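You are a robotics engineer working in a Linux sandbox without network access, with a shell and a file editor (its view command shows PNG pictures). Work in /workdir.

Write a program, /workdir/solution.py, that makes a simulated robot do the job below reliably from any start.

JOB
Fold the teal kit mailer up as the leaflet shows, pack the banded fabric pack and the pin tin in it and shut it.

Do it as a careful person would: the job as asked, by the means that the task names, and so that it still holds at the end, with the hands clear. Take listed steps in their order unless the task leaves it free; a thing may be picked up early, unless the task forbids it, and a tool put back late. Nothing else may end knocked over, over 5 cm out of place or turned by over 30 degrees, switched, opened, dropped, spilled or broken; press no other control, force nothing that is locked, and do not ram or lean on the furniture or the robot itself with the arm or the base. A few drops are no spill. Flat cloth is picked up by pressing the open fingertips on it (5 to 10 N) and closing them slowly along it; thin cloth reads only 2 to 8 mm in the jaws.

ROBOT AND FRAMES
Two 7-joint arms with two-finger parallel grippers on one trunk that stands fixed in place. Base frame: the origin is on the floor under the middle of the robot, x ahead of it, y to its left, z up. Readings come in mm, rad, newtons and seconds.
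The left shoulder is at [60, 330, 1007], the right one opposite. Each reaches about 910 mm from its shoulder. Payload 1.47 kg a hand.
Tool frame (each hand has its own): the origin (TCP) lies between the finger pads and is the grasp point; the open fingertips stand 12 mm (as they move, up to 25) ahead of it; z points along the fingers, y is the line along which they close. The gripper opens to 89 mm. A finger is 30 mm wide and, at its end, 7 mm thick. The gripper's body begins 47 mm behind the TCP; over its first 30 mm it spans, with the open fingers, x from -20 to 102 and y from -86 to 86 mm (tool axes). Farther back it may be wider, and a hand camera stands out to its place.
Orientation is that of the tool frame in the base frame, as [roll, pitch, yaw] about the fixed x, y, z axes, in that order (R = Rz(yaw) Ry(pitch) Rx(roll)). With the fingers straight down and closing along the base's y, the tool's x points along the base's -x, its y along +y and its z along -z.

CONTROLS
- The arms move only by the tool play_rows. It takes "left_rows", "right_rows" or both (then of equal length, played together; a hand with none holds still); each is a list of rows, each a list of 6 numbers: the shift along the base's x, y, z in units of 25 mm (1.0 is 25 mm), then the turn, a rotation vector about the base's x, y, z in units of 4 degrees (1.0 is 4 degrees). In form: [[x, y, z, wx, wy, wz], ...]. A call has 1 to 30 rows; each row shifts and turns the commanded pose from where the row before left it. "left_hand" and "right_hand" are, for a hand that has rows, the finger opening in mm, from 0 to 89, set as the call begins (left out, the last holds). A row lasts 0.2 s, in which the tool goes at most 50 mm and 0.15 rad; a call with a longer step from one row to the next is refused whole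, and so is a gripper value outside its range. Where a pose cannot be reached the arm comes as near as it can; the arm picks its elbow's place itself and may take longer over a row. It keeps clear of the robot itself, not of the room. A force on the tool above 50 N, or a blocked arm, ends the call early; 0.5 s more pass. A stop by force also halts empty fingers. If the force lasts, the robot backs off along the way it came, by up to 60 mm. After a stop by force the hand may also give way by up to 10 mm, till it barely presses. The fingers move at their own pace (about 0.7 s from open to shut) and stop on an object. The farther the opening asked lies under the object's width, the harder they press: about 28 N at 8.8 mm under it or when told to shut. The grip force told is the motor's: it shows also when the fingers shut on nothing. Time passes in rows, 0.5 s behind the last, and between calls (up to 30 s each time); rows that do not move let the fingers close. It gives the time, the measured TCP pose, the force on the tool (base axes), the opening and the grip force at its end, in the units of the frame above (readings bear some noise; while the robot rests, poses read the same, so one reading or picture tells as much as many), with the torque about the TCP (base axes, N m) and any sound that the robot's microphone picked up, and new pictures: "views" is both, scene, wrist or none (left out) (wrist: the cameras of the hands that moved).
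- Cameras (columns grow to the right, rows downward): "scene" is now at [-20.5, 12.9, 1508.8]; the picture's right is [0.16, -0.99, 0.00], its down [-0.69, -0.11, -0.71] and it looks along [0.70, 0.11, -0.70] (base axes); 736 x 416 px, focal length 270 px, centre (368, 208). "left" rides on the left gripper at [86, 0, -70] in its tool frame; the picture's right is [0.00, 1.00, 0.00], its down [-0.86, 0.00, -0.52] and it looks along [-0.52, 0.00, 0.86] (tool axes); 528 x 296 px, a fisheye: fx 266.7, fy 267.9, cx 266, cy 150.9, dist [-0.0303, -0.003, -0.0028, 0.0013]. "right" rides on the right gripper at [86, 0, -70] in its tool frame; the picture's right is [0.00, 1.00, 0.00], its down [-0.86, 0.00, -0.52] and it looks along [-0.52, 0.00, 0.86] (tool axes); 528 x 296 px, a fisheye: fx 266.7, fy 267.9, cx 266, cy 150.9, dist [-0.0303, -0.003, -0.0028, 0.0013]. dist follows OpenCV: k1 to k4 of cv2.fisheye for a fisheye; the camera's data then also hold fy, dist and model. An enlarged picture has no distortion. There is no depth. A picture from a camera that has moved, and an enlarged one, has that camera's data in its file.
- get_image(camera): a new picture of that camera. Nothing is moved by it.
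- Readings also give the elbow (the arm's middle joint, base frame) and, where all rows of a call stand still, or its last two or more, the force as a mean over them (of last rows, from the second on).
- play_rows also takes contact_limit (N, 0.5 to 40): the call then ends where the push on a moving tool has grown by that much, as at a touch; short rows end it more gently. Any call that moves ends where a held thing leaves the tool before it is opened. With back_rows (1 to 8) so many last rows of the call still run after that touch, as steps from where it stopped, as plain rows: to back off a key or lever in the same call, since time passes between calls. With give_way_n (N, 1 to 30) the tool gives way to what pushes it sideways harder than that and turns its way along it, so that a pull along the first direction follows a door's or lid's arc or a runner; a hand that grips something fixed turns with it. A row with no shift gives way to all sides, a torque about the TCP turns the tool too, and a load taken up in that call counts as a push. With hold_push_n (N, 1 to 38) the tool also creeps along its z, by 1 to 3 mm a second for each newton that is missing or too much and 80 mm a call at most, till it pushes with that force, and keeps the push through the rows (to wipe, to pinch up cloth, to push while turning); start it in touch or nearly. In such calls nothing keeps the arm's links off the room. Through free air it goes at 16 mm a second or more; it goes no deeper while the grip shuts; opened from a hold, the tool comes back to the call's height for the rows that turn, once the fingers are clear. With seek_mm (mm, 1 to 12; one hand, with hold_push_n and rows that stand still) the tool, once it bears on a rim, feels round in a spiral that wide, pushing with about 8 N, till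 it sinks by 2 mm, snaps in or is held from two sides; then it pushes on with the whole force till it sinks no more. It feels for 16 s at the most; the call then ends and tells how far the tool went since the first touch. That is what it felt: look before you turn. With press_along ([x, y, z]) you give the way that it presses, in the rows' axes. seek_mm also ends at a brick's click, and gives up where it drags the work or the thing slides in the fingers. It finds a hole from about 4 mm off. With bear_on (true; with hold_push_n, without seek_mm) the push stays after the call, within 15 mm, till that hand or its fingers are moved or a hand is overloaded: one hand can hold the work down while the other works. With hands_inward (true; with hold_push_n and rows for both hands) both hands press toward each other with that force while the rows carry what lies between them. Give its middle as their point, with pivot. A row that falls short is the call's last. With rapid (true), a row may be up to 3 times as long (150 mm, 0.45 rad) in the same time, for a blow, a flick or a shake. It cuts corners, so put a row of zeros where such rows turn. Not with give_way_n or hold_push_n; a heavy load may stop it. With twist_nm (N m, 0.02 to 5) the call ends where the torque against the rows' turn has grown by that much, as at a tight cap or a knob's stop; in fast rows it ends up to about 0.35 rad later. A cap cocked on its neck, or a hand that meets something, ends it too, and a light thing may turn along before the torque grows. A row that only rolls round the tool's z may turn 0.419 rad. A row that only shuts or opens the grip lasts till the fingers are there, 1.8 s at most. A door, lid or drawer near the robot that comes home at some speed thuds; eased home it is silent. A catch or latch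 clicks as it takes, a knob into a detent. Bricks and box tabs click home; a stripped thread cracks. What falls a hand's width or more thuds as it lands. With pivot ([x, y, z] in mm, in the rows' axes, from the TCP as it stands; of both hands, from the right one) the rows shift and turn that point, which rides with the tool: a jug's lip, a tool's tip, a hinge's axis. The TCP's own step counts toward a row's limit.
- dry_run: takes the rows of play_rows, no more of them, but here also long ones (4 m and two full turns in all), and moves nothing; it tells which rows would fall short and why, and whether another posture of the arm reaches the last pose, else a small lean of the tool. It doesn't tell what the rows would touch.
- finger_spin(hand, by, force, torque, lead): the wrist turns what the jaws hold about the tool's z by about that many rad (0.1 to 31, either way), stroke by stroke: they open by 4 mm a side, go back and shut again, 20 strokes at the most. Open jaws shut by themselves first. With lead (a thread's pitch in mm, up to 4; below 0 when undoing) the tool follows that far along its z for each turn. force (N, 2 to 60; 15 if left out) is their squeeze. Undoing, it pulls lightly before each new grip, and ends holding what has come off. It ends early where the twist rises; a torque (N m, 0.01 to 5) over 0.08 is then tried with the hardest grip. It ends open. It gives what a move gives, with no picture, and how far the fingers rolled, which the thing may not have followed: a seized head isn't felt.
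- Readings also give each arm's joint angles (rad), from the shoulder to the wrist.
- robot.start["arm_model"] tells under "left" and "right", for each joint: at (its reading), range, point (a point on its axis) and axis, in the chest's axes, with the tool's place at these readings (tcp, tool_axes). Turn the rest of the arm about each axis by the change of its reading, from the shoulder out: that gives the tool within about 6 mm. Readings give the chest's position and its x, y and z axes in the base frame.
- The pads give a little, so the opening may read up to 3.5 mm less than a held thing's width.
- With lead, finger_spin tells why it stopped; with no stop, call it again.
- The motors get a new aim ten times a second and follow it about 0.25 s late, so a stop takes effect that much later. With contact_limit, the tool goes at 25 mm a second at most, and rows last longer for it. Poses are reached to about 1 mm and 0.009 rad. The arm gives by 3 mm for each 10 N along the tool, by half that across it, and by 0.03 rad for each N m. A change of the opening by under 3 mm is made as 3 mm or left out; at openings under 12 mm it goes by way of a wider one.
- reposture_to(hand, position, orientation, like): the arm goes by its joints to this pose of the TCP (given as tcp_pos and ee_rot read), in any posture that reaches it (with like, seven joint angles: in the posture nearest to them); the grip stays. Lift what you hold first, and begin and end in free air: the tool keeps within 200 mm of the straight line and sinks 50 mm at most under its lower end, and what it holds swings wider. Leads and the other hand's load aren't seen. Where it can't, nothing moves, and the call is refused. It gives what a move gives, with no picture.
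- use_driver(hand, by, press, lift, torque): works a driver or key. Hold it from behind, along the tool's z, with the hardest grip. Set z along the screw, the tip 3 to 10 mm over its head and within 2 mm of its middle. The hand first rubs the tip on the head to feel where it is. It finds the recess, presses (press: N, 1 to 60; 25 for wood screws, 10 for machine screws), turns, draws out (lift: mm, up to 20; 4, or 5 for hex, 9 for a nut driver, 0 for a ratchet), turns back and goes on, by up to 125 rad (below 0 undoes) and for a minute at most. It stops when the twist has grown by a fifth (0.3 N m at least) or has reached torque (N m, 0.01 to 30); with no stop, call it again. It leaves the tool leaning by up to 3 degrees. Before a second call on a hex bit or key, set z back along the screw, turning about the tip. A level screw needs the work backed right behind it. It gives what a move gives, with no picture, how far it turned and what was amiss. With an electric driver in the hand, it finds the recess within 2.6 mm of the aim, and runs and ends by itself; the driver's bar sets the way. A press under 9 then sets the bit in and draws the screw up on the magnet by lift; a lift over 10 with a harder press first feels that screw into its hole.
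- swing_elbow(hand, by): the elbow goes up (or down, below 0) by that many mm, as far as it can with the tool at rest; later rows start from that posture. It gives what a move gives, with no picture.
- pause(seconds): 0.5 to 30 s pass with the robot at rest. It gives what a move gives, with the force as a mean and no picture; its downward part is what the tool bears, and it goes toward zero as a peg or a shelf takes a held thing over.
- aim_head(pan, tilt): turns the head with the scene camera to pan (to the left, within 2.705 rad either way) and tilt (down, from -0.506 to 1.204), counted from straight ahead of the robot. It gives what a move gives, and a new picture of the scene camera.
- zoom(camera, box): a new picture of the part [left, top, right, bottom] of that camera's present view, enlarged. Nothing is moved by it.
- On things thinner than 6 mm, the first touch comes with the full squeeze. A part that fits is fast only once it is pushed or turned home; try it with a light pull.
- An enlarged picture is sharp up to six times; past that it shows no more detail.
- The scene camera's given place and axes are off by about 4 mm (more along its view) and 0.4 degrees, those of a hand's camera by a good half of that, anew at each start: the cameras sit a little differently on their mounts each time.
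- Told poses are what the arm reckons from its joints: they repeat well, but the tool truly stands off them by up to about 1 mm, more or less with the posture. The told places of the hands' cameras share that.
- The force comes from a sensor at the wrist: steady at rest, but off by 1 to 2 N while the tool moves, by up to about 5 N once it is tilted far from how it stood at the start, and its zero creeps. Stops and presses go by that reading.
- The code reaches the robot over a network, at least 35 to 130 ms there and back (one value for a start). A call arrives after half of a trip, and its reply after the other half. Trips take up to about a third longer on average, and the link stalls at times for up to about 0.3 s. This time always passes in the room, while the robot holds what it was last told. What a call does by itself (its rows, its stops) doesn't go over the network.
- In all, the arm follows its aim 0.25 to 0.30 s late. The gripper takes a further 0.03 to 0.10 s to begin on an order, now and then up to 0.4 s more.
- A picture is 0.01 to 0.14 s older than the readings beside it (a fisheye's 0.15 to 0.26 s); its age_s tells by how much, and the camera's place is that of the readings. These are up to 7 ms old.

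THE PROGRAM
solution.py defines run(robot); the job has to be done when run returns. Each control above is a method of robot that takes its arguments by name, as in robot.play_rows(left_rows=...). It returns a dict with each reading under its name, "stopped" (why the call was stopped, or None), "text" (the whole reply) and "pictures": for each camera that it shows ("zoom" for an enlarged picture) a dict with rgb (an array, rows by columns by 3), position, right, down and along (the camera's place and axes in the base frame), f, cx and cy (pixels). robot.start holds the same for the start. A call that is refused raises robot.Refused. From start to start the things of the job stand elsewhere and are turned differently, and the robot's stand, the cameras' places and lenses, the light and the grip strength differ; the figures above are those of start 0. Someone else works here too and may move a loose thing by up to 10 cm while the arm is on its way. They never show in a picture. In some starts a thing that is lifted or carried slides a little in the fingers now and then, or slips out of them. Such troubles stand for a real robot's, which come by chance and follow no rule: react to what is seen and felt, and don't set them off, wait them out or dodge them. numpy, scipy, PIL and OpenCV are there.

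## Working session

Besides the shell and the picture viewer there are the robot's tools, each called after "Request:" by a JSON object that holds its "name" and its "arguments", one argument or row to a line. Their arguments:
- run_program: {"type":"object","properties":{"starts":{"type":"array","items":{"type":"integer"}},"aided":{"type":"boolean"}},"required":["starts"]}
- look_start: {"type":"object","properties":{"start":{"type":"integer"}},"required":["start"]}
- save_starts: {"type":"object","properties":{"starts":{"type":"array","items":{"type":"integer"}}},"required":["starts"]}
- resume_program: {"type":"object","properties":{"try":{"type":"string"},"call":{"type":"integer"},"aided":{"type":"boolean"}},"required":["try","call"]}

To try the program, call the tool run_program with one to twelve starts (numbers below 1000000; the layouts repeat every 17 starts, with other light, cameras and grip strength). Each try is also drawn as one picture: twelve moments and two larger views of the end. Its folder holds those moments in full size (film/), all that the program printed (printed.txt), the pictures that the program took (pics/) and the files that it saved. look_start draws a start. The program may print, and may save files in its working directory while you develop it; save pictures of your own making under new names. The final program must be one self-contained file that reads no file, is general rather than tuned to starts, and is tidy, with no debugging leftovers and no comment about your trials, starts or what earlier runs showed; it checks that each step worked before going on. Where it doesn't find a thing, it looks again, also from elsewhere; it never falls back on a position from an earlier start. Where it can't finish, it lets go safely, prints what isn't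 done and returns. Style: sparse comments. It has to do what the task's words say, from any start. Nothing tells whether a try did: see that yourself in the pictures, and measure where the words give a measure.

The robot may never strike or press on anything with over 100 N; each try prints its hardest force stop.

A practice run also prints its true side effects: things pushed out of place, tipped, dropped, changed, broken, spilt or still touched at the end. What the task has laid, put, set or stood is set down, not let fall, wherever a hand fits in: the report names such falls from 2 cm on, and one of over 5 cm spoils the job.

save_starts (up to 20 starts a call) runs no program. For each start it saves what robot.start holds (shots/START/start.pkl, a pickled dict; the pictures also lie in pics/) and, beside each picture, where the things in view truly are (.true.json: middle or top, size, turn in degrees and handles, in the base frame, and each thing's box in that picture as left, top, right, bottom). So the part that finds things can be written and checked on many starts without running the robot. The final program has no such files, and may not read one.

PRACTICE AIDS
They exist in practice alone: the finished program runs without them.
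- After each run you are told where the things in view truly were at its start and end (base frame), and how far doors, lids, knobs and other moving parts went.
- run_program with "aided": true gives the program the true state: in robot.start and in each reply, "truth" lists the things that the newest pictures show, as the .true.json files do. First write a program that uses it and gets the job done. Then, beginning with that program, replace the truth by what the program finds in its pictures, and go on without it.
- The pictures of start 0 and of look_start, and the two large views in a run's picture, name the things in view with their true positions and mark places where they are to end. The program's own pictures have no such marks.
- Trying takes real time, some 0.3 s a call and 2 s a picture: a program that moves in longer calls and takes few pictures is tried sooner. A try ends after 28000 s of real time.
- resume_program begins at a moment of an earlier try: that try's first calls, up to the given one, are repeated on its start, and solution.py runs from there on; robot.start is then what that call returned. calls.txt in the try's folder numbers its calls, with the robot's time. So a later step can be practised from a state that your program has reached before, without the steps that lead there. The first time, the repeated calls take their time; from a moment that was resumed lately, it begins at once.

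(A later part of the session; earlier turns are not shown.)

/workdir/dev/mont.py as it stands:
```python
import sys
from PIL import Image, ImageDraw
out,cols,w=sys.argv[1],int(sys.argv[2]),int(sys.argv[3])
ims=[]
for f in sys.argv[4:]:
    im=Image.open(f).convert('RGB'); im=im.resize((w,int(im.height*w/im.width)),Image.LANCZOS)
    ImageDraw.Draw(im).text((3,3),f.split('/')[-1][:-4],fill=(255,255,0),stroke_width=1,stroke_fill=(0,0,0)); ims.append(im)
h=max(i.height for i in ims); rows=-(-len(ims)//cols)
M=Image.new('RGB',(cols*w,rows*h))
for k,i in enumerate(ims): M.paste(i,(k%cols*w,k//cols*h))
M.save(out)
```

```bash
cd /workdir; cat shots/4/pics/000_scene.true.json | head -c 3000; echo; cat shots/4/pics/000_scene.json; cat dev/clear.py
```

```text
{"time_s": 0.0, "things": [{"name": "teal kit mailer", "centre": [630.0, -135.0, 741.0], "size": [176.0, 113.0, 3.0], "yaw": 17.0, "tilt": 0, "foot_top_z": [740.0, 743.0], "box": [385, 183, 434, 227]}, {"name": "banded fabric pack", "centre": [552.0, 222.0, 749.0], "size": [100.0, 52.0, 18.0], "yaw": -69.0, "tilt": 0, "foot_top_z": [740.0, 758.0], "box": [285, 210, 318, 232]}, {"name": "teal kit mailer inside", "top": [628.0, -132.0, 743.0], "size": [132.0, 86.0], "yaw": 17.0}, {"name": "pin tin", "centre": [632.0, -372.0, 749.0], "size": [62.0, 42.0, 18.0], "yaw": -121.0, "tilt": 0, "foot_top_z": [740.0, 758.0], "box": [466, 194, 488, 211]}, {"name": "teal kit mailer left lid wing", "centre": [483.0, 3.0, 741.0], "handles": [[458.0, 7.0, 741.0]], "moves": "turns", "axis": [-0.29, 0.96, 0.0], "pivot": [506.0, 8.0, 741.0], "now": 0.0, "shut_open": [90.0, 0.0], "box": [352, 230, 382, 250]}, {"name": "teal kit mailer tuck flap", "centre": [555.0, 111.0, 741.0], "handles": [[550.0, 130.0, 741.0]], "moves": "turns", "axis": [0.96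, 0.29, 0.0], "pivot": [563.0, 84.0, 741.0], "now": -0.0, "shut_open": [90.0, 0.0], "box": [324, 204, 349, 240]}, {"name": "teal kit mailer lid", "centre": [579.0, 32.0, 741.0], "moves": "turns", "axis": [0.96, 0.29, 0.0], "pivot": [595.0, -21.0, 741.0], "now": -0.0, "shut_open": [90.0, 0.0], "box": [339, 196, 383, 238]}, {"name": "teal kit mailer left inner wall", "centre": [448.0, -190.0, 741.0], "handles": [[426.0, -197.0, 741.0]], "moves": "turns", "axis": [-0.29, 0.96, 0.0], "pivot": [478.0, -181.0, 741.0], "now": 0.0, "shut_open": [90.0, 0.0], "box": [411, 236, 451, 261]}, {"name": "teal kit mailer left wall top", "centre": [481.0, -180.0, 741.0], "moves": "turns", "axis": [-0.29, 0.96, 0.0], "pivot": [485.0, -179.0, 741.0], "now": 0.0, "shut_open": [90.0, 0.0], "box": [411, 235, 442, 245]}, {"name": "teal kit mailer left outer wall", "centre": [515.0, -170.0, 741.0], "moves": "turns", "axis": [-0.29, 0.96, 0.0], "pivot": [545.0, -161.0, 741.0], "now": -0.0, "shut_open": [90.0, 0.0], "box": [402, 220, 443, 244]}, {"name": "teal kit mailer left back ear", "centre": [499.0, -84.0, 741.0], "handles": [[482.0, -94.0, 741.0]], "moves": "turns", "axis": [-0.29, 0.96, 0.0], "pivot": [523.0, -75.0, 741.0], "now": 0.0, "shut_open": [90.0, 0.0], "box": [384, 227, 406, 244]}, {"name": "teal kit mailer left front ear", "centre": [549.0, -250.0, 741.0], "handles": [[529.0, -252.0, 741.0]], "moves": "turns", "axis": [-0.29, 0.96, 0.0], "pivot": [574.0, -245.0, 741.0], "now": -0.0, "shut_open": [90.0, 0.0], "box": [435, 215, 454, 231]}, {"name": "teal kit mailer back wall", "centre": [604.0, -51.0, 741.0], "moves": "turns", "axis": [0.96, 0.29, 0.0], "pivot": [613.0, -81.0, 741.0], "now": -0.0, "shut_open": [90.0, 0.0], "box": [368, 190, 402, 232]}, {"name": "teal kit mailer right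 lid wing", "centre": [675.0, 61.0, 741.0], "handles": [[694.0, 78.0, 741.0]], "moves": "turns", "axis": [0.29, -0.96, 0.0], "pivot": [653.0, 52.0, 741.0], "n
{"position": [-24.2, -0.4, 1501.1], "right": [-0.0046, -1.0, 0.0], "down": [-0.7667, 0.0036, -0.642], "along": [0.642, -0.003, -0.7667], "f": 288.0, "cx": 368.0, "cy": 208.0, "age_s": 0.042}from core import *
import pickle
np.set_printoptions(precision=1, suppress=True, linewidth=200)
class Arm:
    def __init__(self, start, hand):
        m, chest = start['arm_model'][hand], np.array(start['chest position'])
        self.at, self.range = np.array(m['at']), np.array(m['range'])
        self.points, self.axes = np.array(m['point']) + chest, np.array(m['axis'])
        self.tool = shift(*(m['tcp'] + chest))
        self.tool[:3, :3] = np.array(m['tool_axes']).T
        self.easy = vec(.3 * SIDE[hand], .4, -.6 * SIDE[hand], 1.9, 0, 1., 0)

    def forward(self, q):
        T, points, axes = np.eye(4), [], []
        for p, a, d in zip(self.points, self.axes, q - self.at):
            points.append(apply(T, p))
            axes.append(T[:3, :3] @ a)
            T = T @ turn(a, np.degrees(d), p)
        return T @ self.tool, np.array(points), np.array(axes)

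    def solve(self, goal, q, relax=0):
        for i in range(relax + 25):
            T, points, axes = self.forward(q)
            e = np.r_[(goal - T)[:3, 3] / 300, rotvec(goal[:3, :3] @ T[:3, :3].T)]
            if i >= relax and np.linalg.norm(e) < 5e-4:
                break
            J = np.vstack([np.cross(axes, T[:3, 3] - points).T / 300, axes.T])
            K = J.T @ inv(J @ J.T + 1e-4 * np.eye(6))
            d = K @ e
            if i < relax:
                d += .3 * (np.eye(7) - K @ J) @ ((self.easy - q) * vec(1, 1, 1, 0, 1, .3, .1))
            q = np.clip(q + d * min(1, .3 / np.abs(d).max()), self.range[:, 0] + .03, self.range[:, 1] - .03)
        return q, np.linalg.norm(e)

    def follow(self, q, path):
        """Least room to a joint's end along the path; below 0 where it is out of reach."""
        room = 1.
        for goal in path:
            q, e = self.solve(goal, q)
            room = min(room, (q - self.range[:, 0]).min(), (self.range[:, 1] - q).min(), 1 - 200 * e)
        return room

    def posture(self, path):
        found = []
        for roll in (0, 2, -2):
            q, e = self.solve(path[0], np.r_[self.easy[:6], roll], 30)
            cost = np.linalg.norm((q - self.easy) * vec(1, 1, 1, 0, 1, .3, .2))
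            found.append((cost - 10 * min(.5, self.follow(q, path)), q))
        return min(found, key=lambda f: f[0])[1]


def dense(start, path, step=60, angle=.2):
    out = []
    for goal in path:
        n, d, w = between(start, goal, step, angle)
        for _ in range(n):
            start = start.copy()
            start[:3, :3] = cv2.Rodrigues(w)[0] @ start[:3, :3]
            start[:3, 3] += d
            out.append(start)
    return out


START = pickle.load(open('/workdir/shots/0/start.pkl', 'rb'))
ARM = {h: Arm(START, h) for h in SIDE}
def boxpts(x, y, z, d=5):
    g = [np.linspace(a, b, max(2, int(abs(b-a)/d)+1)) for a, b in (x, y, z)]
    P = np.stack(np.meshgrid(*g, indexing='ij'), -1)
    m = np.ones(P.shape[:3], bool); m[1:-1, 1:-1, 1:-1] = False
    return P[m]
def gripper(w):
    t = tip(w); dz = t-24.6; o = {}
    def two(P): return np.r_[P, P*[1, -1, 1]]
    o['pad'] = two(np.r_[boxpts((-15, 15), (w/2, w/2+4.5), (t-8, t), 2.5), boxpts((-15, 15), (w/2, w/2+6.5), (t-40, t-4), 3)])
    o['finger'] = two(np.r_[boxpts((-10, 10), (w/2+6, w/2+13), (-28+dz, 17+dz), 3), boxpts((-15, 15), (w/2+3, w/2+15), (-28+dz, -16+dz), 3)])
    e = np.interp(w, [0, 45, 89], [52, 72, 86])
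    o['link'] = two(np.concatenate([boxpts((-15, 15), (w/2+15+(e-w/2-15)*k-4, w/2+15+(e-w/2-15)*k), (-50*k+(1-k)*(-30+dz), -38*k+(1-k)*(-18+dz))) for k in np.linspace(0, 1, 9)]))
    o['body'] = np.r_[boxpts((-22, 22), (-52, 52), (-80, -47)), boxpts((-37, 37), (-52, 52), (-160, -80), 7)]
    o['sidebox'] = boxpts((-57, -32), (-25, 25), (-122, -80))
    o['camera'] = np.r_[boxpts((75, 110), (-13, 13), (-102, -65)), boxpts((37, 80), (-13, 13), (-125, -100))]
    a = np.radians(np.arange(0, 360, 10))
    o['wrist'] = np.concatenate([np.c_[55*np.cos(a), 55*np.sin(a), 0*a+z] for z in range(-160, -301, -10)])
    return o
def polydist(P, poly):
    poly = np.array(poly, float); a = poly; b = np.roll(poly, -1, 0); d = b-a
    t = np.clip(((P[:, None]-a)*d).sum(2)/np.maximum((d*d).sum(1), 1e-9), 0, 1)
    dist = np.linalg.norm(P[:, None]-a-t[..., None]*d, axis=2).min(1)
    cr = ((a[:, 1] > P[:, None, 1]) != (b[:, 1] > P[:, None, 1])) & (P[:, None, 0] < a[:, 0]+(P[:, None, 1]-a[:, 1])*d[:, 0]/np.where(d[:, 1] == 0, 1e-9, d[:, 1]))
    return np.where(cr.sum(1) % 2 == 1, 0, dist)
def clearance(T, w, folds, lim=8, box=np.eye(4), edge=-1e9, skip=()):
    """T in the table frame (z=0 top); list of (part, panel, gap)"""
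    out = []
    for part, P in gripper(w).items():
        Q = apply(T, P)
        m = Q[:, 0] > edge
        if m.any() and Q[m, 2].min() < lim: out.append((part, 'table', round(Q[m, 2].min(), 1)))
        for n, (_, _, _, poly) in PANELS.items():
            if n in skip: continue
            q = apply(inv(box@panel_pose(n, folds)), Q); near = np.abs(q[:, 2]-MID) < lim+MID
            if not near.any(): continue
            q = q[near]; d = (np.hypot(polydist(q[:, :2], poly), q[:, 2]-MID)-MID).min()
            if d < lim: out.append((part, n, round(d, 1)))
    return ' '.join(f'{a}/{b}:{c}' for a, b, c in out)
def apart(T1, w1, T2, w2):
    from scipy.spatial import cKDTree
    A, B = (apply(T, np.concatenate(list(gripper(w).values()))) for T, w in ((T1, w1), (T2, w2)))
    return round(cKDTree(A).query(B)[0].min(), 1)
def joints(h, path, show=6):
    a = ARM[h]; P = [path[0]]+dense(path[0], path[1:]); q = a.posture(P); print(h, 'room', round(a.follow(q, P), 2))
    for i, T in enumerate(P):
        q, e = a.solve(T, q)
        if i % max(1, len(P)//show) == 0 or i == len(P)-1: print('   ', np.round(q, 1), round(e, 3), 'wrist', a.forward(q)[1][4].round(), 'elbow', a.forward(q)[1][3].round())
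```

```bash
cd /workdir; ls runs/022_start4/pics | tail -5; ls runs/031_start4/pics | tail -4;  ls runs/034_start4/pics | tail -4; ls runs/035_start4/pics | tail -4; ls runs/037_start4/pics | tail -4; ls runs/043_start4/pics | tail -4; ls runs/026_start4/pics | head -30; cat runs/043_start4/pics/$(ls runs/043_start4/pics | grep json | tail -1)
```

```text
102_zoom.png
105_zoom.json
105_zoom.png
107_zoom.json
107_zoom.png
230_zoom.json
230_zoom.png
232_zoom.json
232_zoom.png
324_zoom.json
324_zoom.png
330_zoom.json
330_zoom.png
359_zoom.json
359_zoom.png
365_zoom.json
365_zoom.png
434_zoom.json
434_zoom.png
436_zoom.json
436_zoom.png
450_zoom.json
450_zoom.png
452_zoom.json
452_zoom.png
114_scene.json
114_scene.png
121_zoom.json
121_zoom.png
123_zoom.json
123_zoom.png
127_left.json
127_left.png
131_zoom.json
131_zoom.png
137_zoom.json
137_zoom.png
140_zoom.json
140_zoom.png
144_zoom.json
144_zoom.png
146_zoom.json
146_zoom.png
149_zoom.json
149_zoom.png
156_zoom.json
156_zoom.png
157_zoom.json
157_zoom.png
168_zoom.json
168_zoom.png
171_zoom.json
171_zoom.png
175_zoom.json
175_zoom.png
{"position": [-24.2, -0.4, 1501.1], "right": [-0.005, -1.0, 0.0], "down": [-0.7667, 0.0038, -0.642], "along": [0.642, -0.0032, -0.7667], "f": 1576.4, "cx": 378.9, "cy": 87.6, "age_s": 0.029}
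```

```bash
cd /workdir; python3 dev/mont.py /tmp/m.png 3 660 runs/022_start4/pics/107_zoom.png runs/026_start4/pics/156_zoom.png runs/031_start4/pics/232_zoom.png runs/034_start4/pics/330_zoom.png runs/035_start4/pics/365_zoom.png runs/037_start4/pics/436_zoom.png runs/043_start4/pics/452_zoom.png; python3 -c "
from PIL import Image; print(Image.open('/workdir/runs/043_start4/pics/452_zoom.png').size)"
```

```text
(736, 416)
```

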